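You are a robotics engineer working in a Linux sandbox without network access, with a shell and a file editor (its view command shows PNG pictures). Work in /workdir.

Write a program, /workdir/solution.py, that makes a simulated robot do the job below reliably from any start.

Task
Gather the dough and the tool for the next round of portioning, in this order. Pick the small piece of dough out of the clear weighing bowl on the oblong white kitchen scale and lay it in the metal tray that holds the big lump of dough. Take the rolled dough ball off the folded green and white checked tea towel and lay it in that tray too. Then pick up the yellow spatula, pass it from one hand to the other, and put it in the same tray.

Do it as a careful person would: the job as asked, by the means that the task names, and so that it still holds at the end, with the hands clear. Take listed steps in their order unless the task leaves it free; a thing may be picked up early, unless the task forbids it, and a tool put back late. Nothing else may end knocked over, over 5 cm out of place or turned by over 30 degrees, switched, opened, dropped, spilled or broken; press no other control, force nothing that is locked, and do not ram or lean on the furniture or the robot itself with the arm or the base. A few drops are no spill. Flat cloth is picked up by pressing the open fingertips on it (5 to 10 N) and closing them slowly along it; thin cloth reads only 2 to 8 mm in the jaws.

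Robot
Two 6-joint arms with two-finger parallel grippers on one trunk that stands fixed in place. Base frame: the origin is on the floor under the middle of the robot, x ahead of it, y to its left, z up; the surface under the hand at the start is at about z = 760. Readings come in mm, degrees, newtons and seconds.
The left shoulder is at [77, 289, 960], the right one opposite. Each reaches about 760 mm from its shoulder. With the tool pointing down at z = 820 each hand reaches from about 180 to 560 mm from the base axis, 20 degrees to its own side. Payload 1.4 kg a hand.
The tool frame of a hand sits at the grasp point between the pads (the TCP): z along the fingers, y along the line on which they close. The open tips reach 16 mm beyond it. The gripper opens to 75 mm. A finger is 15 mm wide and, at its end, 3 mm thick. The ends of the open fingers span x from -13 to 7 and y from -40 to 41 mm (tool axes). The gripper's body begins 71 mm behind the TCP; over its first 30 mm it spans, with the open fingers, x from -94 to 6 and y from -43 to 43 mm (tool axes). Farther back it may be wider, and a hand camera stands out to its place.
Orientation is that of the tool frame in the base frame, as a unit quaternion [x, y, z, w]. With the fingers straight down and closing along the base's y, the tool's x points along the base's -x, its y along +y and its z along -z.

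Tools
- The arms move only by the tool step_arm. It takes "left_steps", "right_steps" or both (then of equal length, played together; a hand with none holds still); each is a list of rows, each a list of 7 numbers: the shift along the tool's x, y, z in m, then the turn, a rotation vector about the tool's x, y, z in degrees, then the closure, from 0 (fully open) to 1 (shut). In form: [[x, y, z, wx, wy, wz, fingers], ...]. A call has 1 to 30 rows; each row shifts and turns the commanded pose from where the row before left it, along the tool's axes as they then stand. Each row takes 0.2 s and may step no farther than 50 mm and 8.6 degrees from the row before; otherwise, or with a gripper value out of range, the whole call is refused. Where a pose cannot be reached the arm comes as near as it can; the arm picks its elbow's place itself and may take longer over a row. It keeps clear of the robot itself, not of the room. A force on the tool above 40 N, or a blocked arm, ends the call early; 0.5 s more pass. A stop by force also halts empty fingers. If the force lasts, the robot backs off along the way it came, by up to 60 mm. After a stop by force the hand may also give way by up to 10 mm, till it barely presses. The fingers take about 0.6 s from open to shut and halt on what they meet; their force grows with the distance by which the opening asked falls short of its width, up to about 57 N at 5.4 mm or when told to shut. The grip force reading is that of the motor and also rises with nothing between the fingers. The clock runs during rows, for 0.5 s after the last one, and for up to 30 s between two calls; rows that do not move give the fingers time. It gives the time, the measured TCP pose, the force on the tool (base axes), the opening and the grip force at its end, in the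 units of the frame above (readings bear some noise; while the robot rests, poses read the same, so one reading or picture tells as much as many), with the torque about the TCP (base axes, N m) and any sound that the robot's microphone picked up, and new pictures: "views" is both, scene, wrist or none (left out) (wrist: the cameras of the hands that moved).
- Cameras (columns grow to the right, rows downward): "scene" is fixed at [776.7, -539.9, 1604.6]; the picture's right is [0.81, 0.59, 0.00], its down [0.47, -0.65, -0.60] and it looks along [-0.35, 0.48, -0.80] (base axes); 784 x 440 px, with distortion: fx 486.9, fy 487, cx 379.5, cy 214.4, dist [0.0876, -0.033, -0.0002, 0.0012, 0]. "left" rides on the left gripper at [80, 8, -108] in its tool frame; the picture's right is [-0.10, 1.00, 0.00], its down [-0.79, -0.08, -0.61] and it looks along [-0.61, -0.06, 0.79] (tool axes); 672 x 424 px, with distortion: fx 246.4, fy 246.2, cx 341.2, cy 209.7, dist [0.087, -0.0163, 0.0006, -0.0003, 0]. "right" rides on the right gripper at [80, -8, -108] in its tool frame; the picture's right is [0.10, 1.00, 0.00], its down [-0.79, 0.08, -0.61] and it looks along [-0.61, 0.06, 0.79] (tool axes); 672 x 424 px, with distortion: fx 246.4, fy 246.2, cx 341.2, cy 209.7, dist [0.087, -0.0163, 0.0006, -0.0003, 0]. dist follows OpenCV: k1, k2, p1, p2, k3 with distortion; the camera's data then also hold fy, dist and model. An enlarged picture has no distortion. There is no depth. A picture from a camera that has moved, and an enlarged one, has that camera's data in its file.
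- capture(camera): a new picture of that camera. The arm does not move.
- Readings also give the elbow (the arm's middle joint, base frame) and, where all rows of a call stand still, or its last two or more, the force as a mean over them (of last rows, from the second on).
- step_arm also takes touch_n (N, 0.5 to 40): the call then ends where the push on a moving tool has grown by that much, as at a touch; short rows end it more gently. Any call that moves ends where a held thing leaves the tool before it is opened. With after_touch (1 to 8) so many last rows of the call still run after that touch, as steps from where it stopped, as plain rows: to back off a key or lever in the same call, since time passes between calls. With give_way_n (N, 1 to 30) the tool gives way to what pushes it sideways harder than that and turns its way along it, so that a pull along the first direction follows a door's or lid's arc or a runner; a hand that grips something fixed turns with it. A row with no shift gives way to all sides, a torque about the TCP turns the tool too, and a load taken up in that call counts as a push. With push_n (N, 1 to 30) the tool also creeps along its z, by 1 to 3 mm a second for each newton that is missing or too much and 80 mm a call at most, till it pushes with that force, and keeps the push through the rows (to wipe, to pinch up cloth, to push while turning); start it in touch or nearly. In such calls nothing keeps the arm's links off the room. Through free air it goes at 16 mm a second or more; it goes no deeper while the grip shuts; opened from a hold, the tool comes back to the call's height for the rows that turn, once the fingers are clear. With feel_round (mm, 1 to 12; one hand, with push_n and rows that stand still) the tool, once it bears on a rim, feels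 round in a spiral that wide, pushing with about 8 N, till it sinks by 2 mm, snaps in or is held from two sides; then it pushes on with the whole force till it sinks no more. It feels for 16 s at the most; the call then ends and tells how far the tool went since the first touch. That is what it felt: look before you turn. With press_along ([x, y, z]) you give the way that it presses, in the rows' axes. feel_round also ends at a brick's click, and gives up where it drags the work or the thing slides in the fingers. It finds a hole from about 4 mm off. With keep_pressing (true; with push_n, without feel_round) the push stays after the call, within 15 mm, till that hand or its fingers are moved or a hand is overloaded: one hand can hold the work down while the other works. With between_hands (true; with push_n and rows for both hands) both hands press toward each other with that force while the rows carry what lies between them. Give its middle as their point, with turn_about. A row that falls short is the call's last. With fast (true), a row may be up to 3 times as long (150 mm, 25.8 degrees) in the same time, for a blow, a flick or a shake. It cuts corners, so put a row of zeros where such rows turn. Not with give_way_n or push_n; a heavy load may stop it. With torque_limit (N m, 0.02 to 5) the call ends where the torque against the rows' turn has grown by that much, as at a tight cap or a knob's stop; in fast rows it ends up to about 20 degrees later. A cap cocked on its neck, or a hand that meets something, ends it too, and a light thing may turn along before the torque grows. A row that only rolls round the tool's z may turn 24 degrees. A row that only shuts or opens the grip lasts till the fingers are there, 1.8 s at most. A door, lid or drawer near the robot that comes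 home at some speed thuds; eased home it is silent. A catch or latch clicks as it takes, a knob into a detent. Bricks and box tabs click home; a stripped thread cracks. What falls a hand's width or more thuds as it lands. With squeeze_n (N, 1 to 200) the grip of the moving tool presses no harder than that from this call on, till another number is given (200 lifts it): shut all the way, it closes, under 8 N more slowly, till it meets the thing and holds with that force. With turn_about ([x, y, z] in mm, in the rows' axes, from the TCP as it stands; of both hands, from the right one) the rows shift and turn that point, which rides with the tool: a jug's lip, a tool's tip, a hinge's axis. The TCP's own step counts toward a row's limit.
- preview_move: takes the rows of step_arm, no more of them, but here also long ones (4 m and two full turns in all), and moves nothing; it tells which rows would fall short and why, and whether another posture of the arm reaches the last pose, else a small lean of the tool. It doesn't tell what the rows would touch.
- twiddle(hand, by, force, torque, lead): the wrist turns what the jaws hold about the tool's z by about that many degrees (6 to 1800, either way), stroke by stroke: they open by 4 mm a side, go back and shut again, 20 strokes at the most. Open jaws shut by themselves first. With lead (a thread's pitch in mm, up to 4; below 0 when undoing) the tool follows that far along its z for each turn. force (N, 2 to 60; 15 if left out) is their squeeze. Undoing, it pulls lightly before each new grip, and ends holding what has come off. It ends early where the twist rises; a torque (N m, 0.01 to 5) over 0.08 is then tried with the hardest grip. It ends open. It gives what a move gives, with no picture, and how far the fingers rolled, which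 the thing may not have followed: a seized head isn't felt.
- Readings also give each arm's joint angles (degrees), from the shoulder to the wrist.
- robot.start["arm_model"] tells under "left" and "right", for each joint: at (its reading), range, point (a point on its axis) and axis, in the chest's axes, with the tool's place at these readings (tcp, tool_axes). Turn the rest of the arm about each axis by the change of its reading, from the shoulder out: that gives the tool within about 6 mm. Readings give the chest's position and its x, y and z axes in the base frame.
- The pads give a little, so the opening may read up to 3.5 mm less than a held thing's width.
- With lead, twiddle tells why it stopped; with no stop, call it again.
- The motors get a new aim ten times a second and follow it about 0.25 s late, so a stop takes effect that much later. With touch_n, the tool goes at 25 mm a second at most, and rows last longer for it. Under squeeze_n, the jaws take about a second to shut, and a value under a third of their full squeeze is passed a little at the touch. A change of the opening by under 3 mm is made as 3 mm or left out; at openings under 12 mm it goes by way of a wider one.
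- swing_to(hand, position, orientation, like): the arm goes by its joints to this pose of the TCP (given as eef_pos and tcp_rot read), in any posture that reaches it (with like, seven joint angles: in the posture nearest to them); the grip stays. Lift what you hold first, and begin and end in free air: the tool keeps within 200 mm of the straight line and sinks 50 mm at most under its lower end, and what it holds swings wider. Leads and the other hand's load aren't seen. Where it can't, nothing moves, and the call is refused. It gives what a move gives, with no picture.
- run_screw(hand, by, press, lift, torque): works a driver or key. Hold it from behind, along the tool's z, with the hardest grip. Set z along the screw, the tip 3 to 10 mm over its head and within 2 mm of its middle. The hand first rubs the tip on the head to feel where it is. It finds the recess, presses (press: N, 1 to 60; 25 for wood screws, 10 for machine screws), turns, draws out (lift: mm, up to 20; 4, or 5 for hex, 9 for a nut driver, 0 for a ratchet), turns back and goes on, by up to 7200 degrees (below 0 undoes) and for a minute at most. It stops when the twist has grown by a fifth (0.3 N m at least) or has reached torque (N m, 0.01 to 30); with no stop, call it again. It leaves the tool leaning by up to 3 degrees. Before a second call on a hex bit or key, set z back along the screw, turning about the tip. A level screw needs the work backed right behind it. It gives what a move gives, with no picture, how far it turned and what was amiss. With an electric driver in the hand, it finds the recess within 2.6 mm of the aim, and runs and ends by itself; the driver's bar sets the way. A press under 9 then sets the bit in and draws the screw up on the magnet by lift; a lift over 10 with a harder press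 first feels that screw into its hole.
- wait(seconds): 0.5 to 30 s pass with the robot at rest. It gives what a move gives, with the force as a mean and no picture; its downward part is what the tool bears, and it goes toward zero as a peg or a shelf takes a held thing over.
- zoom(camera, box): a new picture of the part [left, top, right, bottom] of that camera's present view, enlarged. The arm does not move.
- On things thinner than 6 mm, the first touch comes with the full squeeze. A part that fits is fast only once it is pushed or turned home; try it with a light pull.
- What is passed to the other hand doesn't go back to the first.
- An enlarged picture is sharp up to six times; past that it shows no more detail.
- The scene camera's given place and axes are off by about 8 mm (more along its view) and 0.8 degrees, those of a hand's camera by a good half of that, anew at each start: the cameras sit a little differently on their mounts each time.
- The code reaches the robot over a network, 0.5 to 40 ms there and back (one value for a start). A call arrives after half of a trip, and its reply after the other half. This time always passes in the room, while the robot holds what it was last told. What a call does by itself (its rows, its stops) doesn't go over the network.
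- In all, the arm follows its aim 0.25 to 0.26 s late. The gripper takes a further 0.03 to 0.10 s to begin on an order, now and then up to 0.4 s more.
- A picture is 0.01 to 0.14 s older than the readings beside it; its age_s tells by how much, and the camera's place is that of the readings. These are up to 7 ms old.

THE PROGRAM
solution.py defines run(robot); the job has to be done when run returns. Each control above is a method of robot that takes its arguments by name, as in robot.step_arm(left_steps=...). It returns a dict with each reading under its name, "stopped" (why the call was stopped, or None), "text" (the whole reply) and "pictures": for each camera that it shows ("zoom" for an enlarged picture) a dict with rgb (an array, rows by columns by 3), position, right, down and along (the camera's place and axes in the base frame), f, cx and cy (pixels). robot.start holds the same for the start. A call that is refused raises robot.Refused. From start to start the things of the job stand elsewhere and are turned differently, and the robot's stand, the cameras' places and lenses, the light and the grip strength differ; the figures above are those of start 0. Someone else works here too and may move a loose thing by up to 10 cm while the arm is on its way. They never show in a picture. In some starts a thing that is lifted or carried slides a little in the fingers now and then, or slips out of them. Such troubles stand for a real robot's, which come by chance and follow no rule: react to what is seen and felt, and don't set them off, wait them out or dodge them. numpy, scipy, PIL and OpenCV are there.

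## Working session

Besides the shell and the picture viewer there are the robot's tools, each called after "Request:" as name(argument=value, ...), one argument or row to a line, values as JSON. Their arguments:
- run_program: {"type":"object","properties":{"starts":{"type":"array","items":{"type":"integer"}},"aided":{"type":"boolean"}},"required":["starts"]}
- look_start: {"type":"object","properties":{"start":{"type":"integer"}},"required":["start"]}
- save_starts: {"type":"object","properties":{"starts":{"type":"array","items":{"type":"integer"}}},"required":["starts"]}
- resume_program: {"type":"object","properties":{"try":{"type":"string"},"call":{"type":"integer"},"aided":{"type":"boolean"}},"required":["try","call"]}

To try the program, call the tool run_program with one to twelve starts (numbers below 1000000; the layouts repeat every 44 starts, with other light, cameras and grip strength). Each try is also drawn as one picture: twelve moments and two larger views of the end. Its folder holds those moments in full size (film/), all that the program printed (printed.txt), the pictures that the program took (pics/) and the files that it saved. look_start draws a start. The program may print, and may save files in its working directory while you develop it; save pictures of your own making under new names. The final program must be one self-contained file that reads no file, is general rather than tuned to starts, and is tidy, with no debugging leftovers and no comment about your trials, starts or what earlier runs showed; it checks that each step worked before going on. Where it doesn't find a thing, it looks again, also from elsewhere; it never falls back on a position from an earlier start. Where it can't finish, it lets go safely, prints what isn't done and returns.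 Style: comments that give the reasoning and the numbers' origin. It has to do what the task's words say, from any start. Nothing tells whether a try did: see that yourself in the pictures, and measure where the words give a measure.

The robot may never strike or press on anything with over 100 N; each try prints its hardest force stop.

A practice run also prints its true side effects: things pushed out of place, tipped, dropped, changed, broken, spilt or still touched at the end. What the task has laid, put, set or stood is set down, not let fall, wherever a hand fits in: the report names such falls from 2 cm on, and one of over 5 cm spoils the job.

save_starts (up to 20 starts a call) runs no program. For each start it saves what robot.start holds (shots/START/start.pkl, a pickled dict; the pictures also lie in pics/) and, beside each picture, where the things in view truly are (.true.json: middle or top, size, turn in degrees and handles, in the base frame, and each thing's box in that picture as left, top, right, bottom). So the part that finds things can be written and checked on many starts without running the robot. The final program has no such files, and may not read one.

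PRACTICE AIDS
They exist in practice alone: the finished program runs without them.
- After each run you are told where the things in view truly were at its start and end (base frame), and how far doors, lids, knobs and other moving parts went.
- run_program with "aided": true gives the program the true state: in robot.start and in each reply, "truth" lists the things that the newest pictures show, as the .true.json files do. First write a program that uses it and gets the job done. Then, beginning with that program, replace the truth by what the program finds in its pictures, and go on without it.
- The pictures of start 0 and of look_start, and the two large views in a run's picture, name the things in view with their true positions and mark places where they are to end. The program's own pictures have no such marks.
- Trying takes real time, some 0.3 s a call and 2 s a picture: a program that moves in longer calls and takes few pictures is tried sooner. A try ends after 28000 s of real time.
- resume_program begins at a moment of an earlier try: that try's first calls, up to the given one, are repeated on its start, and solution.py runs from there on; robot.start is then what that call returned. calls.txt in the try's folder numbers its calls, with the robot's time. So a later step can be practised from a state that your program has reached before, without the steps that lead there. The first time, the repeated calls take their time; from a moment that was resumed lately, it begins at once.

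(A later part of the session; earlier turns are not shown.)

```bash
cd /workdir; cat src/f_move.py src/g_plan.py
```

```text
# ---------------------------------------------------------------- moving

def dead_band(q):
    """By how many degrees friction keeps each joint behind its aim: up to 10 mm at the tips.

    Fitted to moves in free air, less 15 %, so that a joint rather stops short than overshoots.
    """
    return 0.85 * ([0.18, 0.17, 0.5, 0.2, 0.3, 0.27]
                   + abs(gravity_torques(q)) * [0, 0.07, 0.01, 0.13, 0, 0])


def between(hand, start, end, t):
    """The joints at the shares t of the way between two postures.

    The TCP goes round the arm's base, out and up at even rates, so it never sags on the way.
    """
    ends = forward_kinematics(hand, np.array([start, end]))[0] - arm_base(hand)
    polar = np.column_stack([atan2(ends[:, 1], ends[:, 0]), np.hypot(*ends.T[:2]), ends[:, 2]])
    azimuth, out, up = (polar[0] + np.outer(t, polar[1] - polar[0])).T
    places = arm_base(hand) + np.column_stack([out * cos(azimuth), out * sin(azimuth), up])
    rots = forward_kinematics(hand, start + np.outer(t, end - start))[1]
    return inverse_kinematics(hand, (places, rots)).clip(np.minimum(LOWEST - 3, start),
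                                                         np.maximum(HIGHEST + 3, start))


def steps_along(hand, path):
    """The shifts (m) and turns of step_arm's rows that lead the tool along a path of joints."""
    places, rots = forward_kinematics(hand, path)
    shifts, turns = chained(undone((places[:-1], rots[:-1])), (places[1:], rots[1:]))
    return np.hstack([shifts / 1000, Rotation.from_matrix(turns).as_rotvec(degrees=True)])


def rows_needed(steps, shift, angle):
    """How many rows of at most a shift and an angle each step takes."""
    return (np.linalg.norm(steps.reshape(-1, 2, 3), axis=2) / [shift / 1000, angle]).max(1)


class Arm:
    """One arm, moved by true poses."""

    def __init__(self, robot, calibration, hand):
        self.robot, self.calibration, self.hand = robot, calibration, hand
        self.joints, self.opening = joints_read(robot.start, hand), OPEN
        self.aim, self.closure = self.joints, 0.0      # what was last commanded
        self.lead = np.zeros(6)        # where each joint's aim is meant to be in its dead band
        self.load = None               # points of what it holds, in the tool frame

    @property
    def pose(self):
        return self.calibration.true_pose(self.hand, self.joints)

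    def spare(self, pose):
        return spare_travel(self.calibration.joints_for(self.hand, pose))

    def shifted(self, pose, shift):
        """The pose shifted, and tilted away from the arm's base as far as the reach requires."""
        x, y, _ = pose[0] - arm_base(self.hand)
        rots = turn(unit(np.array([y, -x, 0])), np.arange(0.0, 30)) @ pose[1]
        spare = self.spare((pose[0] + shift, rots))
        return pose[0] + shift, rots[np.minimum(spare, 0).argmax()]

    def above(self, pose, height):
        """A pose to come down from. Far out it lies a little inward, so that on the way down all
        joints keep turning one way, whatever small corrections are made."""
        stretch = np.interp(self.calibration.joints_for(self.hand, pose)[2], [50, 80], [0.3, 0])
        return self.shifted(pose, height * (Z - stretch * unit((pose[0] - arm_base(self.hand))
                                                               * [1, 1, 0])))

    def play(self, aims, **options):
        """Command joints one after another, and rest a row, so that the arm has settled.

        Returns False if a row fell short, which ends the call.
        """
        path = [self.aim]
        for aim in (*aims, aims[-1]):  # a row may take 50 mm and 8.6 degrees
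            parts = int(rows_needed(steps_along(self.hand, np.array([path[-1], aim])), 45, 8)[0])
            path += list(np.linspace(path[-1], aim, parts + 2)[1:])
        rows = [[*map(float, step), self.closure] for step in steps_along(self.hand, np.array(path))]
        for first in range(0, len(rows), 30):
            reply = self.robot.step_arm(**{self.hand + "_steps": rows[first:first + 30]}, **options)
            self.aim = self.joints = joints_read(reply, self.hand)
            self.opening = reply[self.hand + "_gripper_width"]
            if reply["stopped"]:
                raise Trouble(f"the {self.hand} arm was stopped: {reply['stopped']}")
            if any("out of reach" in key for key in reply):
                return False
        self.aim = self.trued(aims[-1])
        return True

    def trued(self, aim):
        """The aim, corrected by where the joints have come to rest.

        Rows are relative, so the aim is only known to 1 mm and 0.1 degrees. At full stretch that
        is several degrees of the elbow, much more than the dead band leaves open.
        """
        steps = slopes(lambda q: steps_along(self.hand, np.array([aim, q]))[0], aim)
        doubt = np.linalg.inv(steps) * ([0.001] * 3 + [0.1] * 3)
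        cov, band = doubt @ doubt.T, dead_band(aim)
        surprise = self.joints + self.lead * band - aim
        return aim + cov @ np.linalg.solve(cov + np.diag((0.7 * band) ** 2), surprise)

    def aims_to(self, end, pace):
        """Aims that bring the joints to end with the least jerk, since the soft arm rings.

        A joint that turns round only moves once its aim has crossed the dead band, so the aim
        jumps across. It never lies beyond the band, so what the tips meet is pressed lightly.
        """
        way = steps_along(self.hand, between(self.hand, self.joints, end, np.linspace(0, 1, 20)))
        t = np.linspace(0, 1, int(1.9 * rows_needed(way, pace, 2 + pace / 6).sum()) + 4)
        path = between(self.hand, self.joints, end, t ** 3 * (10 - 15 * t + 6 * t * t))
        leads = [(self.aim - self.joints) / dead_band(self.joints)]
        for change, band in zip(np.diff(path, axis=0), dead_band(path[1:])):
            leads.append((leads[-1].clip(-1, 1) + 20 * change / band).clip(-1, 1))
        self.lead = leads[-1]
        return (path + leads * dead_band(path))[1:]

    def go(self, pose, pace=40.0):
        """Ease to a pose at up to pace mm a row."""
        end = self.calibration.joints_for(self.hand, pose)
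        if not any(self.play(self.aims_to(end, pace)) for _ in range(3)) and self.miss(pose) > 10:
            raise Trouble(f"the {self.hand} arm can't reach {pose[0].round()}")

    def miss(self, pose):
        return np.linalg.norm(self.pose[0] - pose[0])

    def settle(self, pose, within=2.0):
        """Creep to a pose. Friction lets the arm stop some mm off, so try up to three times."""
        for _ in range(3):
            self.go(pose, pace=8)
            if self.miss(pose) < within:
                break
        if self.miss(pose) > 10:
            raise Trouble(f"the {self.hand} hand is held up {self.miss(pose):.0f} mm short")

    def set_fingers(self, opening, **options):
        """Open or close to a width, and return the width at which the fingers stop."""
        self.closure = float(1 - min(opening, OPEN) / OPEN)
        self.play([self.aim] * 3, **options)
        return self.opening

    def open(self, opening=OPEN):
        self.load = None
        self.set_fingers(opening)


# ---------------------------------------------------------------- keeping clear

HAND = np.vstack(hand_parts(0.0))
SPREAD = np.zeros_like(HAND)           # how each point moves for a mm of opening
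SPREAD[:2 * len(finger(0, 1)), 1] = np.repeat([0.5, -0.5], len(finger(0, 1)))
# The room that each point needs: the tips come close to the surface, while 2 degrees of doubt
# and the rims' own few mm make it a centimetre for the body.
NEEDS = np.interp(np.linalg.norm(HAND - TIP * Z, axis=1), [8, 30, 70], [2.5, 5.0, 11.0])


class Tray:
    """A tray's lie, and where there is dough in it (on a grid that moves with the tray)."""
    CELLS = np.column_stack(combinations(*[np.arange(-128.0, 129, 2)] * 2, [0.0]))

    def __init__(self, lie, views):
        self.lie, self.filled = lie, np.zeros(len(self.CELLS), bool)
        self.take_stock(views)

    def cells(self):
        return placed(level_pose(self.lie, TRAY_FLOOR + DOUGH_MIDDLE), self.CELLS)

    def take_stock(self, views):
        """Dough hides the floor behind it, so it counts where most views agree on it."""
        shown = np.array([view.shows(self.cells()) for view in views])
        dough = np.array([view.sample(view.dough, self.cells()) for view in views]) * shown
        self.filled = np.where(shown.any(0), dough.sum(0) > 0.6 * shown.sum(0), self.filled)

    def stocked(self, point):
        """Whether there was dough at a point when stock was last taken."""
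        return (np.linalg.norm((self.cells()[self.filled] - point)[:, :2], axis=1) < 6).any()

    def holds(self, points):
        return TRAY.share(*own_plane(self.lie, points)) < 0.97


class Room:
    """A map of how high things stand. The hands come from above, so nothing else is needed."""
    CORNER, CELL, SHAPE = np.array([-100.0, -900.0]), 2.0, (560, 900)
    REACHES = (0, 2, 4, 6, 10, 14, 18)         # the distances at which gap() feels sideways

    def __init__(self):
        self.trays, self.bowl, self.checks = [], None, np.zeros((0, 3))
        self.redraw()

    def index(self, points):
        x, y = np.moveaxis(np.rint((points[..., :2] - self.CORNER) / self.CELL).astype(int), -1, 0)
        return x.clip(0, self.SHAPE[0] - 1) * self.SHAPE[1] + y.clip(0, self.SHAPE[1] - 1)

    def widened(self, heights, reach):
        disc = cv2.getStructuringElement(cv2.MORPH_ELLIPSE, (2 * int(reach / self.CELL) + 1,) * 2)
        return cv2.dilate(heights.reshape(self.SHAPE), disc).ravel()

    def redraw(self):
        grid = self.CORNER + self.CELL * np.column_stack(combinations(*map(np.arange, self.SHAPE)))
        heights = np.full(len(grid), TABLE, np.float32)

        def stand(where, level):
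            np.maximum(heights, np.where(where, level, 0), out=heights)

        def near(points, reach):
            marked = np.zeros(len(grid), np.uint8)
            marked[self.index(points)] = 1
            return self.widened(marked, reach) > 0

        stand((grid[:, 0] < BEAM_FRONT + 4) & (abs(grid[:, 1]) < BEAM_END + 4), BEAM_TOP)
        stand(near(self.checks, 30), TOWEL)
        for tray in self.trays:
            share = TRAY.share(*own_plane(tray.lie, grid))
            stand(share < 1.04, np.where(share < 0.89, TRAY_FLOOR, TRAY.level))
            stand(near(tray.cells()[tray.filled], 4), TRAY_FLOOR + 40)
        if self.bowl is not None:
            # The bowl's floor is flat to 0.62 of the rim and curves up from there. The scale
            # lies crosswise under it, and its keys stand out on one side or the other.
            x, y = own_plane(self.bowl, grid)
            share = BOWL.share(x, y)
            stand(share < 1.02, BOWL_FLOOR + np.interp(share, [0.62, 0.72, 0.8, 1], [0, 4, 15, 63]))
            stand((abs(x) < 82) & (abs(y) < 140), SCALE)
        self.heights = [self.widened(heights, reach) for reach in self.REACHES]
        self.spaces = self.CELL * ndimage.distance_transform_edt(
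            heights.reshape(self.SHAPE) <= TRAY_FLOOR).ravel()

    def level(self, points):
        return self.heights[0][self.index(points)]

    def space(self, points):
        """How far the bare table or tray floor extends round points."""
        return self.spaces[self.index(points)]

    def gap(self, points):
        """The points' distance from the things; below 0, how deep they are in them."""
        index, z = self.index(points), points[..., 2].astype(np.float32)
        gap = z - self.heights[0][index]
        for reach, heights in zip(self.REACHES[1:], self.heights[1:]):
            gap = np.minimum(gap, np.hypot(np.float32(reach), (z - heights[index]).clip(0)))
        return gap

    def crowding(self, poses, opening):
        """By how much the hand at each pose lacks the room that it needs."""
        points = HAND + np.multiply.outer(opening, SPREAD)
        return (NEEDS - self.gap(placed(poses, points))).max(-1).clip(0)


def cheapest(costs, surcharge):
    """The index and value of the least cost + surcharge(indices); the latter is slow and >= 0."""
    order = np.argsort(costs)[:np.isfinite(costs).sum()]
    best = (None, np.inf)
    for first in range(0, len(order), 200):
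        batch = order[first:first + 200]
        if costs[batch[0]] >= best[1]:
            break
        totals = costs[batch] + surcharge(batch)
        if totals.min() < best[1]:
            best = (batch[totals.argmin()], totals.min())
    return best


def picked(poses, index):
    return poses[0][index], poses[1][index]


def strain(arm, poses, least=0.0):
    """A cost for poses: none in mid range, some near a joint's limit, endless beyond."""
    spare = arm.spare(poses)
    return np.where(spare < least, np.inf, (1 - spare / 15).clip(0) * 1.5)


def steepness(axes):
    """By how many degrees axes are off the level."""
    return np.degrees(np.arcsin(abs(axes[..., 2]).clip(0, 1)))


def travel(arm, room, goal):
    """Go to a pose: up as far as needed, across, and down. A load is carried low and slowly."""
    points = np.vstack([HAND + arm.opening * SPREAD] + [arm.load] * (arm.load is not None))
    start, ways = arm.pose, []
    for level in np.arange(min(start[0][2], goal[0][2]), TABLE + 290, 15):
        ends = [arm.shifted(pose, max(level - pose[0][2], 0) * Z) for pose in (start, goal)]
        joints = between(arm.hand, *(arm.calibration.joints_for(arm.hand, end) for end in ends),
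                         np.linspace(0, 1, 40))
        gap = room.gap(placed(arm.calibration.true_pose(arm.hand, joints), points)).min()
        ways.append((gap, ends))
        if gap >= 18:
            break
    up, over = max(ways, key=lambda way: way[0], default=(0, (start, goal)))[1]
    pace = 45 if arm.load is None else 30
    if up[0][2] > start[0][2] + 1:
        arm.go(up, pace / 2)
    arm.go(over, pace)
    if over[0][2] > goal[0][2] + 1:
        arm.go(goal, pace / 2)


# ---------------------------------------------------------------- planning grips and places
# Costs are in mm of missing room, or what is judged to be as bad as that.

def plan_look(arm, own_view, points, level, tilts, lean=0.0, roll=0.0):
    """The pose at a level from which a hand's camera sees points best: many, near, from above.

    The hand stays on this side of the points, since tall packets stand behind the things.
    """
    farthest = np.median(np.linalg.norm((points - arm_base(arm.hand))[:, :2], axis=1))
    azimuth, out, tilt = combinations(np.arange(-75, 76, 5), np.arange(200, max(farthest, 260), 20),
                                      tilts)
    places = arm_base(arm.hand) * [1, 1, 0] + np.column_stack(
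        [out * cos(azimuth), out * sin(azimuth), level + 0 * out])
    poses = places, pointing(arm.hand, places, tilt, lean, roll)
    cameras = chained(poses, arm.calibration.mounted(arm.hand))
    away = points - cameras[0][:, None]
    shown = own_view.shows(placed(own_view.pose, away @ cameras[1]))
    worth = (shown * -away[..., 2] / (away ** 2).sum(-1)).sum(1)
    allowed = (arm.spare(poses) > 3) & ((places[:, 0] > 240) | (abs(places[:, 1]) > 480))
    return picked(poses, np.where(allowed, worth, -1).argmax())


PAD = np.array([-1.0, 0.0, 9.0])       # where dough sits best: its middle 7 mm in from the tips
PAD_CORNER = np.array([4.0, 0.0, 13.5])        # and the farthest out that it still holds


def plan_dough_grip(arm, room, middle, radius, focus):
    """The best pose and opening for taking a bit of dough, as (cost, pose, opening).

    Far out the fingers have to tilt to reach, and then the palm comes near the bowl's rim.
    """
    tilt, lean, roll, shallow = combinations(
        np.arange(-36, 67, 3), np.arange(-40, 41, 5), np.arange(-110, 111, 10), [0, 0.35, 0.7, 1])
    rots = pointing(arm.hand, middle, tilt, lean, roll)
    poses = middle - rotated(rots, PAD + np.outer(shallow, PAD_CORNER - PAD)), rots
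    closing = rots[:, :, 1]
    # Lengthwise or askew, a piece needs more opening and may twist out. Leave 7 mm a side.
    extra = 2 * (np.hypot(radius, closing @ focus) - radius)
    opening = 2 * radius + extra + 14
    costs = (strain(arm, poses) + 0.02 * (90 - steepness(rots[:, :, 2])) + 0.004 * abs(roll)
             + 0.08 * steepness(closing) + 0.3 * extra + 6 * shallow ** 2)
    costs[steepness(closing) > 30] = np.inf
    best, cost = cheapest(costs, lambda i: room.crowding(picked(poses, i), opening[i]))
    return (cost, None, None) if best is None else (cost, picked(poses, best), opening[best])


def plan_dough_place(arm, room, tray, held_at, keep_free):
    """The best pose for laying down dough, held at a point of the tool, as (cost, pose)."""
    spots = placed(level_pose(tray.lie, TRAY_FLOOR + DOUGH_MIDDLE + 3.5), np.column_stack(
        combinations(*[np.arange(-100.0, 101, 10)] * 2, [0.0])))
    space = room.space(spots)
    if keep_free is not None:
        space = np.minimum(space, np.linalg.norm(spots[:, None] - keep_free, axis=2).min(1))
    which, tilt, roll = combinations(np.flatnonzero(space > 16), np.arange(0, 61, 5),
                                     np.arange(-60, 61, 30))
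    if not len(which):
        return np.inf, None
    rots = pointing(arm.hand, spots[which], tilt, 0.0, roll)
    poses = spots[which] - rots @ held_at, rots
    costs = (strain(arm, poses) + 0.03 * tilt + 0.1 * steepness(rots[:, :, 1])
             + 0.2 * (40 - space[which]).clip(0) + 0.003 * np.linalg.norm(
                 poses[0] - arm.pose[0], axis=1))
    best, cost = cheapest(costs, lambda i: room.crowding(picked(poses, i), 38.0))
    return cost, None if best is None else picked(poses, best)


# The handle is free from -16 to 64. One hand takes it by the blade, which is about the centre
# of mass, the other by the ring. Both close on its sides, one from each face of the spatula.
BY_BLADE, BY_RING = 0.0, 48.0
HANDLE_OPENING, STANDOFF = 36.0, 55.0
TIP_MIDDLE = np.array([1.0, 0.0, TIP])
OVER = turn(X, 180.0)


def backed(poses, distance):
    return poses[0] - distance * poses[1][..., 2], poses[1]


def handle_grips(along, yaw, tilt, lean, depth):
    """Tool poses in the spatula's frame: from above, with the tips depth past the handle's middle."""
    rots = turn(X, lean) @ turn(Z, yaw) @ turn(Y, tilt) @ DOWN
    # A tip is 10 mm wide; tilted or leant, its lowest corner is what counts.
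    rise = 5 * abs(sin(tilt)) + 9 * abs(sin(lean)) - depth
    return np.column_stack([along + 0 * rise, 0 * rise, rise]) - rots @ TIP_MIDDLE, rots


def plan_spatula_grip(arm, room, lying, along, yaw):
    """The best grip for taking the spatula up, as (cost, tool pose in the spatula's frame)."""
    tilt, lean = combinations(np.arange(-30, 51, 5), np.arange(-15, 16, 5))
    grips = handle_grips(along, yaw + 0 * tilt, tilt, lean, 3.5)
    poses = chained(lying, grips)
    costs = strain(arm, poses) + 0.05 * abs(tilt) + 0.4 * abs(lean)
    # The tips are meant to touch, so judge the room from a little higher.
    best, cost = cheapest(costs, lambda i: room.crowding(
        (poses[0][i] + 3 * Z, poses[1][i]), HANDLE_OPENING))
    return cost, None if best is None else picked(grips, best)


def spatula_beds(room, tray):
    """The poses in which the spatula fits on the tray's bare floor, and their costs."""
    x, y, yaw = combinations(*[np.arange(-104.0, 105, 13)] * 2, np.arange(0, 360, 15))
    beds = chained(level_pose(tray.lie, TRAY_FLOOR + 3.5),
                   (np.column_stack([x, y, 0 * x]), turn(Z, yaw)))
    outline = placed(beds, SPATULA[SPATULA[:, 2] < -3])
    inside = tray.holds(outline.reshape(-1, 3)).reshape(outline.shape[:2])
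    space = (inside * room.space(outline)).min(1)
    return picked(beds, space > 3), 0.3 * (20 - space[space > 3]).clip(0)


def plan_spatula_place(arm, room, beds, grip):
    """The best pose of the hand for laying the spatula down, as (cost, pose).

    Held from below, it is laid face down. Far out the hand has to lean, and sets the blade
    down on an edge, which leaves it 10 mm to tip at the most.
    """
    if not len(beds[1]):
        return np.inf, None
    which, roll = combinations(np.arange(len(beds[1])), np.arange(-30, 31, 10))
    lying = chained(picked(beds[0], which), (np.zeros(3), turn(X, roll + 180 * (grip[1][2, 2] > 0))))
    tips = np.column_stack(combinations([-4, 6.5], [-13, 13], [TIP]))
    blade = np.column_stack(combinations([-50], [-20, 20], [-2.5, 2.5]))
    lowest = placed(lying, np.vstack([placed(grip, tips), blade]))[..., 2].min(1)
    poses = chained((lying[0] + np.outer(TRAY_FLOOR + 3 - lowest, Z), lying[1]), grip)
    costs = strain(arm, poses) + beds[1][which] + 0.12 * abs(roll)
    best, cost = cheapest(costs, lambda i: room.crowding(picked(poses, i), 20.0))
    return cost, None if best is None else picked(poses, best)


def taking_grips(giving):
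    """Grips from the other face, by the handle's other end, as (cost, grip).

    The tips go 5 mm past the handle, and have to stay 15 mm from the giving fingers.
    """
    def fingers(grip):
        return placed(grip, np.vstack([finger(12, 1), finger(12, -1)]))

    by_ring = placed(giving, TIP_MIDDLE[None])[0, 0] < (BY_BLADE + BY_RING) / 2
    face = np.zeros(3), OVER if giving[1][2, 2] < 0 else np.eye(3)
    for yaw, tilt in itertools.product([0, 180], range(-20, 41, 10)):
        grip = chained(face, picked(handle_grips(
            BY_RING if by_ring else BY_BLADE, *np.array([[yaw], [tilt], [0]]), 8.5), 0))
        if cdist(fingers(grip), fingers(giving)).min() > 15:
            # The camera sees 90 mm of the spatula on its own side of the fingers, 170 mm beyond.
            yield 0.04 * abs(tilt) + 1.0 * (by_ring and grip[1][0, 0] < 0), grip


def plan_meeting(giver, taker, room, giving, taking):
    """Where the hands meet, face to face in front of the robot: (cost, the spatula's pose)."""
    x, y, z, swing, dip, spin = combinations(
        np.arange(300, 501, 50), np.arange(-120, 121, 60), [100, 135, 170],
        *[np.arange(-40, 41, 20)] * 2, np.arange(0, 360, 30))
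    rots = turn(Z, swing) @ turn(X, dip - 90 * SIDE[giver.hand]) @ turn(Z, spin)
    meetings = np.column_stack([x, y, TABLE + z]), rots @ OVER if giving[1][2, 2] > 0 else rots
    costs = 0.02 * (z - 100) + 0.01 * (abs(swing) + abs(dip)) + 0.005 * (abs(y) + abs(x - 350))
    stops = [(arm, backed(grip, back)) for arm, grip in ((giver, giving), (taker, taking))
             for back in (0, STANDOFF)]
    for arm, grip in stops:
        left = np.isfinite(costs)
        if left.any():
            costs[left] += strain(arm, chained(picked(meetings, left), grip), least=4)

    def crowding(i):                   # with 25 mm to spare below, since the hands swing in
        lower = meetings[0][i] - 25 * Z, meetings[1][i]
        return (10 - room.gap(placed(lower, SPATULA)).min(1)).clip(0) + sum(
            room.crowding(chained(lower, grip), OPEN) for _, grip in stops)

    best, cost = cheapest(costs, crowding)
    return cost, None if best is None else picked(meetings, best)


def plan_pass(room, beds, givings):
    """The best of some (cost, giver, taker, giving grip), with all that follows from it.

    Returns the giver, its grip, the taker's grip and the spatula's pose where they meet.
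    """
    options = [(cost + more, giver, taker, giving, taking) for cost, giver, taker, giving in givings
               if giving is not None for more, taking in taking_grips(giving)]
    least, best = np.inf, None
    for cost, giver, taker, giving, taking in sorted(options, key=lambda option: option[0]):
        if cost + 2 < least:           # no meeting is free, so don't hunt for gains under 2
            cost += plan_spatula_place(taker, room, beds, taking)[0]
        if cost + 2 < least:
            more, meeting = plan_meeting(giver, taker, room, giving, taking)
            if cost + more < least:
                least, best = cost + more, (giver, giving, taking, meeting)
    if least > 30:
        raise Trouble("the hands can't both pass the spatula on and reach the tray with it")
    return best
```

```bash
cd /workdir; cat src/h_bench.py src/i_job.py
```

```text
# ---------------------------------------------------------------- getting to know the table

# Level, tilts, lean and roll of the looks that calibrate a hand. They differ in every wrist joint,
# and keep the tips 60 mm above the bowl, the tallest thing within reach.
STANCES = [(TABLE + 210, (0, 10), 0, 0), (TABLE + 180, (20, 30), 15, 45),
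           (TABLE + 180, (10, 20, 30), -15, -45), (TABLE + 240, (20, 30, 40), 0, 0),
           (TABLE + 180, (0, 10, 20), 0, 80), (TABLE + 180, (0, 10, 20), 0, -80)]


class Bench:
    """The arms, the cameras and what is known about the table."""

    def __init__(self, robot):
        self.calibration = Calibration(robot.start)
        self.arms = {hand: Arm(robot, self.calibration, hand) for hand in SIDE}
        self.eyes = Eyes(robot, self.calibration, self.arms)
        self.room, self.tray = Room(), None
        self.first = {name: self.eyes.take(name, picture)
                      for name, picture in robot.start["pictures"].items()}
        self.views = []                # those of the survey

    def other(self, arm):
        return self.arms[OTHER[arm.hand]]

    @staticmethod
    def parking(arm):
        """Out to the side and up: clear of the other arm's way and of the scene camera's view."""
        place = arm_base(arm.hand) + [163, 163 * SIDE[arm.hand], 60]
        return place, pointing(arm.hand, place)

    def parked(self, arm):
        return arm.miss(self.parking(arm)) < 40

    def park(self, *arms):
        for arm in arms:
            if not self.parked(arm):
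                travel(arm, self.room, self.parking(arm))
                if arm.load is None and arm.closure:
                    arm.open()

    def move(self, arm, pose):
        self.park(self.other(arm))
        travel(arm, self.room, pose)

    def withdraw(self):
        """After a mishap, draw the empty hands out of whatever they are near."""
        for arm in self.arms.values():
            if arm.load is None and not self.parked(arm):
                arm.open(max(arm.opening, HANDLE_OPENING))
                arm.go(backed(arm.pose, 25), pace=10)
                self.park(arm)

    def overview(self):
        self.park(*self.arms.values())
        return self.eyes.look("scene")

    def look_at(self, arm, place, radius):
        """A view from above of a place, and as far as possible of a circle round it."""
        points = place + np.vstack([radius * CIRCLE, 30 * CIRCLE, 15 * CIRCLE])
        self.move(arm, plan_look(arm, self.first[arm.hand], points, TABLE + 165, range(0, 51, 10)))
        return self.eyes.look(arm.hand)

    def look_round(self, near=None):
        """Views from one place after another, for as long as they are asked for."""
        yield self.overview()
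        sweep = [(arm, arm_base(arm.hand) * [1, 1, 0] + [out * cos(a), out * sin(a), TABLE])
                 for arm in self.arms.values() for out in (330, 560) for a in (-60, -20, 20, 60)]
        if near is not None:
            sweep.sort(key=lambda stop: np.linalg.norm(stop[1] - near))
            sweep = [(sweep[0][0], near)] + sweep[:5]
        for arm, place in sweep:
            yield self.look_at(arm, place, 130)

    def calibrate(self):
        """Let each hand look at the landmarks until its errors are known."""
        self.park(*self.arms.values())
        self.views.append(self.eyes.take("scene"))
        self.eyes.learn(self.views[0])
        if len(self.calibration.marks) < 5:
            raise Trouble("the scene camera shows neither the towel nor the dough balls")
        for hand, arm in self.arms.items():
            views, fresh = [], [self.first[hand]]
            for stance in STANCES:
                self.move(arm, plan_look(arm, self.first[hand], self.calibration.marks, *stance))
                fresh.append(self.eyes.take(hand))
                if not views and len(fresh) < 4:
                    continue
                if not views:
                    self.eyes.find_fingertips(fresh)
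                for view in sorted(fresh, key=lambda v: -sum(spot.whole for spot in v.spots)):
                    self.eyes.learn(view)
                views, fresh = views + fresh, []
                if sum(len(view.paired) >= 5 for view in views) >= 3:
                    break
            if self.calibration.doubt(hand) > 2.5:
                raise Trouble(f"the {hand} hand's camera recognises nothing on the table")
            self.views += views
        self.eyes.refreshed(self.views)

    def search(self, what, find):
        """What find(views) makes of the survey's views, with more of them if it needs more."""
        more = self.look_round()
        while (found := find(self.views)) is None:
            self.views.append(next(more, None))
            if self.views[-1] is None:
                raise Trouble(f"{what} is nowhere to be seen")
        return found

    def survey(self):
        self.calibrate()
        self.tray = self.search("the tray with the lump of dough", find_work_tray)
        self.room.trays = [self.tray]
        marks, kinds = self.calibration.marks, np.array(self.calibration.kinds)
        balls = marks[(kinds == "dough") & (marks[:, 2] < TOWEL + 5) & ~self.tray.holds(marks)]
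        if len(balls) > 3:
            self.room.trays += filter(None, [find_tray(self.views, np.median(balls, 0))])
        self.room.checks = marks[kinds == "check"]
        self.room.redraw()

    def loose_dough(self, view):
        """The bits of dough in a view that are no part of a tray's stock, as (blob, middle)."""
        for blob in view.spots:
            if blob.kind != "dough":
                continue
            middle, bowl = blob.at(BOWL_FLOOR + DOUGH_MIDDLE), self.room.bowl
            if bowl is None or BOWL.share(*own_plane(bowl, middle)) > 0.8:
                middle = blob.at((TOWEL if on_towel(blob) else TRAY_FLOOR) + DOUGH_MIDDLE)
            # A ball's radius is 13 mm, a piece's 11 to 16 by the side from which it is seen.
            if 8 < blob.size(middle[2]) < 23 and not any(
                    tray.stocked(middle) for tray in self.room.trays):
                yield blob, middle

    def bowl_round(self, view, place):
        """The lie of the bowl round a bit of dough, if its rim shows and stands clear of the trays."""
        lie, score = BOWL.fit([view], place, 85)
        clear = all(TRAY.share(*own_plane(tray.lie, lie)) > 1.3 for tray in self.room.trays)
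        return lie if score > 0.3 and clear else None

    def find_bowl(self, views):
        """The bowl's lie, and the place of the piece of dough in it."""
        for view in views:
            for blob, middle in self.loose_dough(view):
                place = blob.at(BOWL_FLOOR + DOUGH_MIDDLE)
                if (steepness(unit(place - view.pose[0])) > 20 and not on_towel(blob)
                        and not any(tray.holds(middle) for tray in self.room.trays)
                        and (lie := self.bowl_round(view, place)) is not None):
                    return lie, place
        return None

    def find_ball(self, views):
        return next((middle for view in views for blob, middle in self.loose_dough(view)
                     if on_towel(blob)), None)

    def tray_has_moved(self, views):
        """Check the work tray's lie, and follow it if its rim shows clearly better elsewhere."""
        stayed = TRAY.fit(views, self.tray.lie, 4)[1]
        lie, score = TRAY.fit(views, self.tray.lie, 110)
        if score < max(0.35, 1.5 * stayed):
            return False
        # The tray is square, so its yaw is only found to within a quarter turn.
        self.tray.lie = np.r_[lie[:2], self.tray.lie[2] + (lie[2] - self.tray.lie[2] + 45) % 90 - 45]
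        self.room.redraw()
        return True


def find_tray(views, inside):
    """The tray round a point. A true rim scores over 0.5, chance edges under 0.4."""
    for view in views:
        lie, score = TRAY.fit([view], inside, 125)
        if score > 0.42:
            return Tray(lie, views)
    return None


def find_work_tray(views):
    """The tray round the lump, the only dough that covers a disc of 20 mm radius in all views."""
    x, y = np.meshgrid(np.arange(50.0, 900, 3), np.arange(-800.0, 800, 3))
    points = np.stack([x, y, 0 * x + TRAY_FLOOR + 15], -1)
    shown = np.array([view.shows(points) for view in views])
    dough = np.array([view.sample(ndimage.binary_closing(view.dough, iterations=2), points)
                      for view in views]) * shown
    radii = 3 * ndimage.distance_transform_edt((dough.sum(0) > 0.75 * shown.sum(0))
                                               & (shown.sum(0) >= 2))
    return find_tray(views, points[radii == radii.max()][0]) if radii.max() > 20 else None


# ---------------------------------------------------------------- the steps of the job

ATTEMPTS = 8


class Thing:
    """Something to be laid in the work tray. Subclasses say how it is seen, gripped and laid."""

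    def __init__(self, bench, name):
        self.bench, self.room, self.name = bench, bench.room, name
        self.arm = None                # the arm that last gripped it
        self.lost, self.done = False, False

    @property
    def held(self):
        return self.arm is not None and self.arm.load is not None

    def deliver(self):
        """Do the step, and after a mishap take it up again from wherever the thing now is."""
        for attempt in range(ATTEMPTS):
            try:
                if attempt:
                    self.bench.withdraw()
                if self.held:
                    self.check_grip()
                else:
                    self.pick_up()
                self.lay_down()
                self.done = True
                return
            except Trouble as trouble:
                print(f"{self.name}: {trouble}")
        if self.held:
            self.put_aside()
        raise Trouble(f"{self.name} didn't get into the tray in {ATTEMPTS} attempts")

    def check_grip(self):
        if not self.follow_grip():
            self.note_release()
            self.arm.load, self.lost = None, True
            raise Trouble(f"it isn't in the {self.arm.hand} hand any more")

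    def find(self):
        """Look where it was, and then from elsewhere."""
        for view in self.bench.look_round(self.place):
            if self.spot(view, anywhere=True):
                self.lost = False
                return
        raise Trouble("it is nowhere to be seen")

    def approach(self, arm, aim, opening):
        """Come down to 10 mm over the pose aim() in stages, with a new look from each."""
        first = self.place
        self.bench.move(arm, arm.shifted(aim(), 70 * Z))
        arm.open(opening)
        for height in (28, 10):
            self.spot(self.bench.eyes.look(arm.hand))
            if np.linalg.norm(self.place - first) > 20:
                raise Trouble("it has been moved")
            if np.linalg.norm((arm.pose[0] - aim()[0])[:2]) > 4 and height < 20:
                arm.go(arm.shifted(aim(), 24 * Z), pace=8)     # get over it before coming down
            arm.go(arm.shifted(aim(), height * Z), pace=8)

    def place_in(self, tray):
        """The hand's pose for laying it down in a tray."""
        cost, pose = self.plan_place(tray)
        if cost > 25:
            raise Trouble("there is no free place for it within reach")
        return pose

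    def put_in_tray(self):
        """Carry it over the tray, see that the tray is still there, and lay it down."""
        bench, arm = self.bench, self.arm
        for _ in range(3):
            bench.move(arm, arm.shifted(self.place_in(bench.tray), 40 * Z))
            if not bench.tray_has_moved([bench.eyes.look("scene")]):
                break
        self.check_grip()
        self.set_down(self.place_in(bench.tray))

    def put_aside(self):
        """On giving up: lay it on a tray's worth of bare table in front of the robot."""
        pose = self.place_in(Tray(np.array([300.0, 150 * SIDE[self.arm.hand], 0]), []))
        self.bench.move(self.arm, self.arm.shifted(pose, 40 * Z))
        self.set_down(pose)

    def set_down(self, pose):
        """Lower it, open just enough, and draw the fingers out along themselves before they rise."""
        arm = self.arm
        arm.go(arm.shifted(pose, 10 * Z), pace=10)
        arm.settle(pose, within=3)
        self.note_release()
        arm.open(arm.opening + 14)
        arm.go(backed(arm.pose, 25), pace=10)
        arm.go(arm.shifted(arm.pose, 45 * Z), pace=20)
        arm.open()


class Dough(Thing):
    """A piece or a ball of dough."""

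    def __init__(self, bench, name, place):
        super().__init__(bench, name)
        self.place, self.mark = place, None
        self.radius, self.focus = 13.0, np.zeros(3)
        # Dough yields under 1 N, the least squeeze there is, so it is gripped by width instead.
        self.dent = 4.5
        self.rivals = []               # other dough that it must not be mistaken for
        self.keep_free = None          # points of the tray that are kept for something else
        self.held_at = None

    def spot(self, view, anywhere=False):
        """Take in a view of it, if it shows near where it was."""
        calibration = self.bench.calibration
        found = [(np.linalg.norm(middle - self.place), blob, middle)
                 for blob, middle in self.bench.loose_dough(view)
                 if all(blob.miss(rival.place) > 15 for rival in self.rivals)]
        distance, blob, middle = min(found, key=lambda f: f[0], default=(np.inf, None, None))
        if distance > (300 if anywhere else 130):
            return False
        if view.camera == "scene" or not blob.whole:   # good only for a rough place
            if blob.miss(self.place) > 20:
                self.place = middle
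            return True
        if self.mark is not None and blob not in view.paired.values():
            calibration.sight(view, {self.mark: blob})
        if blob not in view.paired.values():
            self.unmark()
            calibration.sight(view, {calibration.add_mark(blob, middle[2], 2.5): blob})
        self.mark = next(mark for mark, spot in view.paired.items() if spot is blob)
        self.place = calibration.marks[self.mark].copy()
        return True

    def unmark(self):
        if self.mark is not None:
            self.bench.calibration.forget(self.mark)
        self.mark = None

    def plans(self):
        """For each arm that can do the whole step: its cost, the arm, the grip and the opening."""
        for arm in self.bench.arms.values():
            cost, pose, opening = plan_dough_grip(arm, self.room, self.place, self.radius, self.focus)
            if pose is not None:
                cost += plan_dough_place(arm, self.room, self.bench.tray, PAD, self.keep_free)[0]
                yield cost, arm, pose, opening

    def best_plan(self):
        cost, *plan = min(self.plans(), key=lambda plan: plan[0], default=[np.inf])
        if cost > 45:
            raise Trouble("no hand can get at it")
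        return plan

    def inspect(self, arm):
        """Look at it from above, for its place and shape, and for the bowl's if it is in there."""
        view = self.bench.look_at(arm, self.place, 100)
        if not self.spot(view):
            return False
        if self.mark in view.paired:
            self.radius, self.focus = view.paired[self.mark].spheroid(self.place[2])
        if self.place[2] > SCALE + 5 and (lie := self.bench.bowl_round(view, self.place)) is not None:
            self.room.bowl = lie
            self.room.redraw()
        return True

    def chord(self, direction):
        """Its thickness through the middle."""
        along = (direction @ self.focus) ** 2 / (self.radius ** 2 + self.focus @ self.focus)
        return 2 * self.radius / np.sqrt(1 - along)

    def pick_up(self):
        if self.lost:
            self.find()
        if not self.inspect(self.best_plan()[0]):
            self.lost = True
            raise Trouble("it isn't where it was")
        arm, pose, opening = self.best_plan()
        offset = pose[0] - self.place
        self.approach(arm, lambda: (self.place + offset, pose[1]), opening)
        arm.settle((self.place + offset, pose[1]))
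        self.held_at = (self.place - arm.pose[0]) @ arm.pose[1] * [1, 0, 1]
        self.unmark()
        arm.set_fingers(self.chord(pose[1][:, 1]) - self.dent)
        self.dent = min(self.dent + 1.5, 8)    # should it be needed again, then a little firmer
        self.arm, arm.load = arm, self.held_at + block(*[(-14, 14)] * 3)
        arm.go(arm.shifted(arm.pose, 30 * Z), pace=10)
        self.check_grip()

    def follow_grip(self):
        """Whether the hand's camera shows it between the fingertips; notes where it has slid to."""
        view = self.bench.eyes.take(self.arm.hand)
        view.pose = self.bench.calibration.mounted(self.arm.hand)
        for blob in view.spots:
            origin, ray = view.pose[0], view.pose[1] @ blob.ray
            distance = (self.held_at - origin) @ ray
            if blob.kind == "dough" and blob.miss(self.held_at) < 12 and 9 < blob.radius * distance < 18:
                self.held_at = (origin + distance * ray) * [1, 0, 1]
        return view.sample(view.dough, self.held_at + 5 * CIRCLE).mean() > 0.6

    def note_release(self):
        self.place = placed(self.arm.pose, self.held_at[None])[0]
        self.place[2] = self.room.level(self.place) + DOUGH_MIDDLE

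    def plan_place(self, tray):
        return plan_dough_place(self.arm, self.room, tray, self.held_at, self.keep_free)

    def lay_down(self):
        bench, arm = self.bench, self.arm
        self.put_in_tray()
        if not self.spot(bench.eyes.look(arm.hand)):
            self.find()
        if not bench.tray.holds(self.place):
            raise Trouble("it isn't in the tray")
        bench.tray.filled |= np.linalg.norm(bench.tray.cells() - self.place, axis=1) < 17
        self.room.redraw()


class Spatula(Thing):
    """The spatula, which goes from one hand to the other on its way."""
    SQUEEZE = 35.0                     # it is hard, and must not swing when held off its middle
    WIDTHS = (6, 16)                   # the handle's 11.6 mm, less the pads' give
    # The doubt in its pose when it lies, when it may lean on something, and when it is held.
    LYING, LEANING, HELD = (1, 1, 10, 15, 15, 2.5), (8, 8, 20, 30, 30, 12), (4, 8, 4, 7, 5, 6)

    def __init__(self, bench, pose):
        super().__init__(bench, "the spatula")
        self.lying, self.grip, self.passed = pose, None, False

    @property
    def pose(self):
        return chained(self.arm.pose, undone(self.grip)) if self.held else self.lying

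    @property
    def place(self):
        return self.pose[0]

    def fitted(self, views, guess, play):
        """Its pose near a guess, or None if the views don't bear that out."""
        outlines = []
        for view in views:
            origin, rot = chained(undone(guess), view.pose)
            outlines.append((view, yellow_outline(view, lambda r: off_spatula(origin, r @ rot.T) < 30)))
        if sum(len(rays) for _, rays in outlines) < 60:
            return None
        pose, share = fit_spatula(outlines, guess, np.array(play))
        return pose if share > 0.7 else None

    def spot(self, view, anywhere=False):
        pose = None if anywhere else self.fitted([view], self.lying, self.LYING)
        pose = pose or find_spatula(view) or find_spatula(view, play=self.LEANING)
        self.lying = pose or self.lying
        return pose is not None

    def givings(self, givers):
        """The ways of taking it up, as (cost, arm, the other arm, grip); by the blade is better."""
        return [(cost + 0.025 * along, arm, self.bench.other(arm), grip)
                for arm in givers for along in (BY_BLADE, BY_RING) for yaw in (0, 180)
                for cost, grip in [plan_spatula_grip(arm, self.room, self.lying, along, yaw)]]

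    def best_plan(self):
        """The arm that is to take it up, and its grip. Once passed, it stays with the taker."""
        beds = spatula_beds(self.room, self.bench.tray)
        if not self.passed:
            return plan_pass(self.room, beds, self.givings(self.bench.arms.values()))[:2]
        cost, grip = min([(cost + plan_spatula_place(arm, self.room, beds, grip)[0], grip)
                          for cost, arm, _, grip in self.givings([self.arm]) if grip],
                         key=lambda plan: plan[0], default=(np.inf, None))
        if cost > 30:
            raise Trouble(f"it is out of the {self.arm.hand} hand's reach")
        return self.arm, grip

    def bed(self):
        """The points of the tray that it will need, if things stay as they are."""
        beds = spatula_beds(self.room, self.bench.tray)
        giver, _, taking, _ = plan_pass(self.room, beds, self.givings(self.bench.arms.values()))
        pose = plan_spatula_place(self.bench.other(giver), self.room, beds, taking)[1]
        return placed(chained(pose, undone(taking)), SPATULA)

    def hold(self, arm, grip):
        self.arm, self.grip, arm.load = arm, grip, placed(undone(grip), SPATULA)

    def clamps(self, arm):
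        """Shut the fingers, or keep them shut, and tell whether they stop on the handle."""
        return self.WIDTHS[0] < arm.set_fingers(0, squeeze_n=self.SQUEEZE) < self.WIDTHS[1]

    def follow_grip(self):
        """Whether it is still in the fingers; notes how it now sits there."""
        if not self.clamps(self.arm):
            return False
        pose = self.fitted([self.bench.eyes.take(self.arm.hand)], self.pose, self.HELD)
        if pose is not None:
            self.hold(self.arm, chained(undone(pose), self.arm.pose))
        return True

    def note_release(self):
        self.lying = chained(self.arm.pose, undone(self.grip))

    def pick_up(self):
        self.find()
        arm, grip = self.best_plan()
        self.approach(arm, lambda: chained(self.lying, grip), HANDLE_OPENING)
        # The tips are aimed 2 mm into the table, which the soft arm turns into a light touch.
        arm.go(chained(self.lying, (grip[0] - 2 * Z, grip[1])), pace=6)
        if not self.clamps(arm):
            raise Trouble(f"the {arm.hand} fingers missed the handle")
        self.hold(arm, grip)
        # An end that lies under the beam has 20 mm of headroom, so it is drawn out low.
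        points = placed(self.lying, SPATULA)
        under = BEAM_FRONT + 12 - points[abs(points[:, 1]) < BEAM_END + 12, 0].min(initial=1e3)
        if under > 0:
            arm.go(arm.shifted(arm.pose, 8 * Z), pace=8)
            arm.go(arm.shifted(arm.pose, under * X), pace=10)
        arm.go(arm.shifted(arm.pose, 35 * Z), pace=10)
        self.check_grip()

    def hand_over(self):
        bench, giver, taker = self.bench, self.arm, self.bench.other(self.arm)
        _, _, taking, meeting = plan_pass(self.room, spatula_beds(self.room, bench.tray),
                                          [(0.0, giver, taker, self.grip)])
        bench.move(giver, chained(meeting, self.grip))
        self.check_grip()
        taker.open(HANDLE_OPENING)
        travel(taker, self.room, chained(self.pose, backed(taking, STANDOFF)))
        # Only the taker's own camera tells where the handle is from that hand's point of view.
        pose = self.pose
        for distance in (28, 16):
            pose = self.fitted([bench.eyes.take(taker.hand)], pose, self.HELD)
            if pose is None:
                raise Trouble(f"the {taker.hand} hand doesn't see it")
            taker.settle(chained(pose, backed(taking, distance)), within=3)
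        taker.settle(chained(pose, taking))
        if not self.clamps(taker):
            raise Trouble(f"the {taker.hand} fingers missed the handle")
        giver.open(HANDLE_OPENING)
        self.hold(taker, chained(undone(pose), taker.pose))
        self.passed = True
        giver.go(backed(giver.pose, STANDOFF), pace=15)
        bench.park(giver)
        self.check_grip()

    def plan_place(self, tray):
        return plan_spatula_place(self.arm, self.room, spatula_beds(self.room, tray), self.grip)

    def lay_down(self):
        bench = self.bench
        if not self.passed:
            self.hand_over()
        self.put_in_tray()
        self.find()
        if not bench.tray.holds(placed(self.lying, SPATULA)).all():
            raise Trouble("it isn't wholly in the tray")


def find_things(bench):
    """The piece, the ball and the spatula, from a survey of the table."""
    bench.survey()
    bench.room.bowl, place = bench.search("the bowl with the piece of dough", bench.find_bowl)
    bench.room.redraw()
    piece = Dough(bench, "the piece of dough", place)
    ball = Dough(bench, "the dough ball", bench.search("the ball", bench.find_ball))
    spatula = Spatula(bench, bench.search("the spatula", lambda views: next(
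        filter(None, map(find_spatula, views)), None)))
    piece.rivals, ball.rivals = [ball], [piece]
    piece.keep_free = ball.keep_free = spatula.bed()
    return piece, ball, spatula


def run(robot):
    bench, things = Bench(robot), ()
    try:
        things = find_things(bench)
        for thing in things:
            thing.deliver()
    except (Trouble, robot.Refused) as trouble:
        left = ", ".join(thing.name for thing in things if not thing.done) or "everything"
        print(f"Stopped: {trouble}. Still to be put in the tray: {left}.")
    try:
        bench.withdraw()
    except (Trouble, robot.Refused) as trouble:
        print(f"The hands may not be clear: {trouble}.")
```

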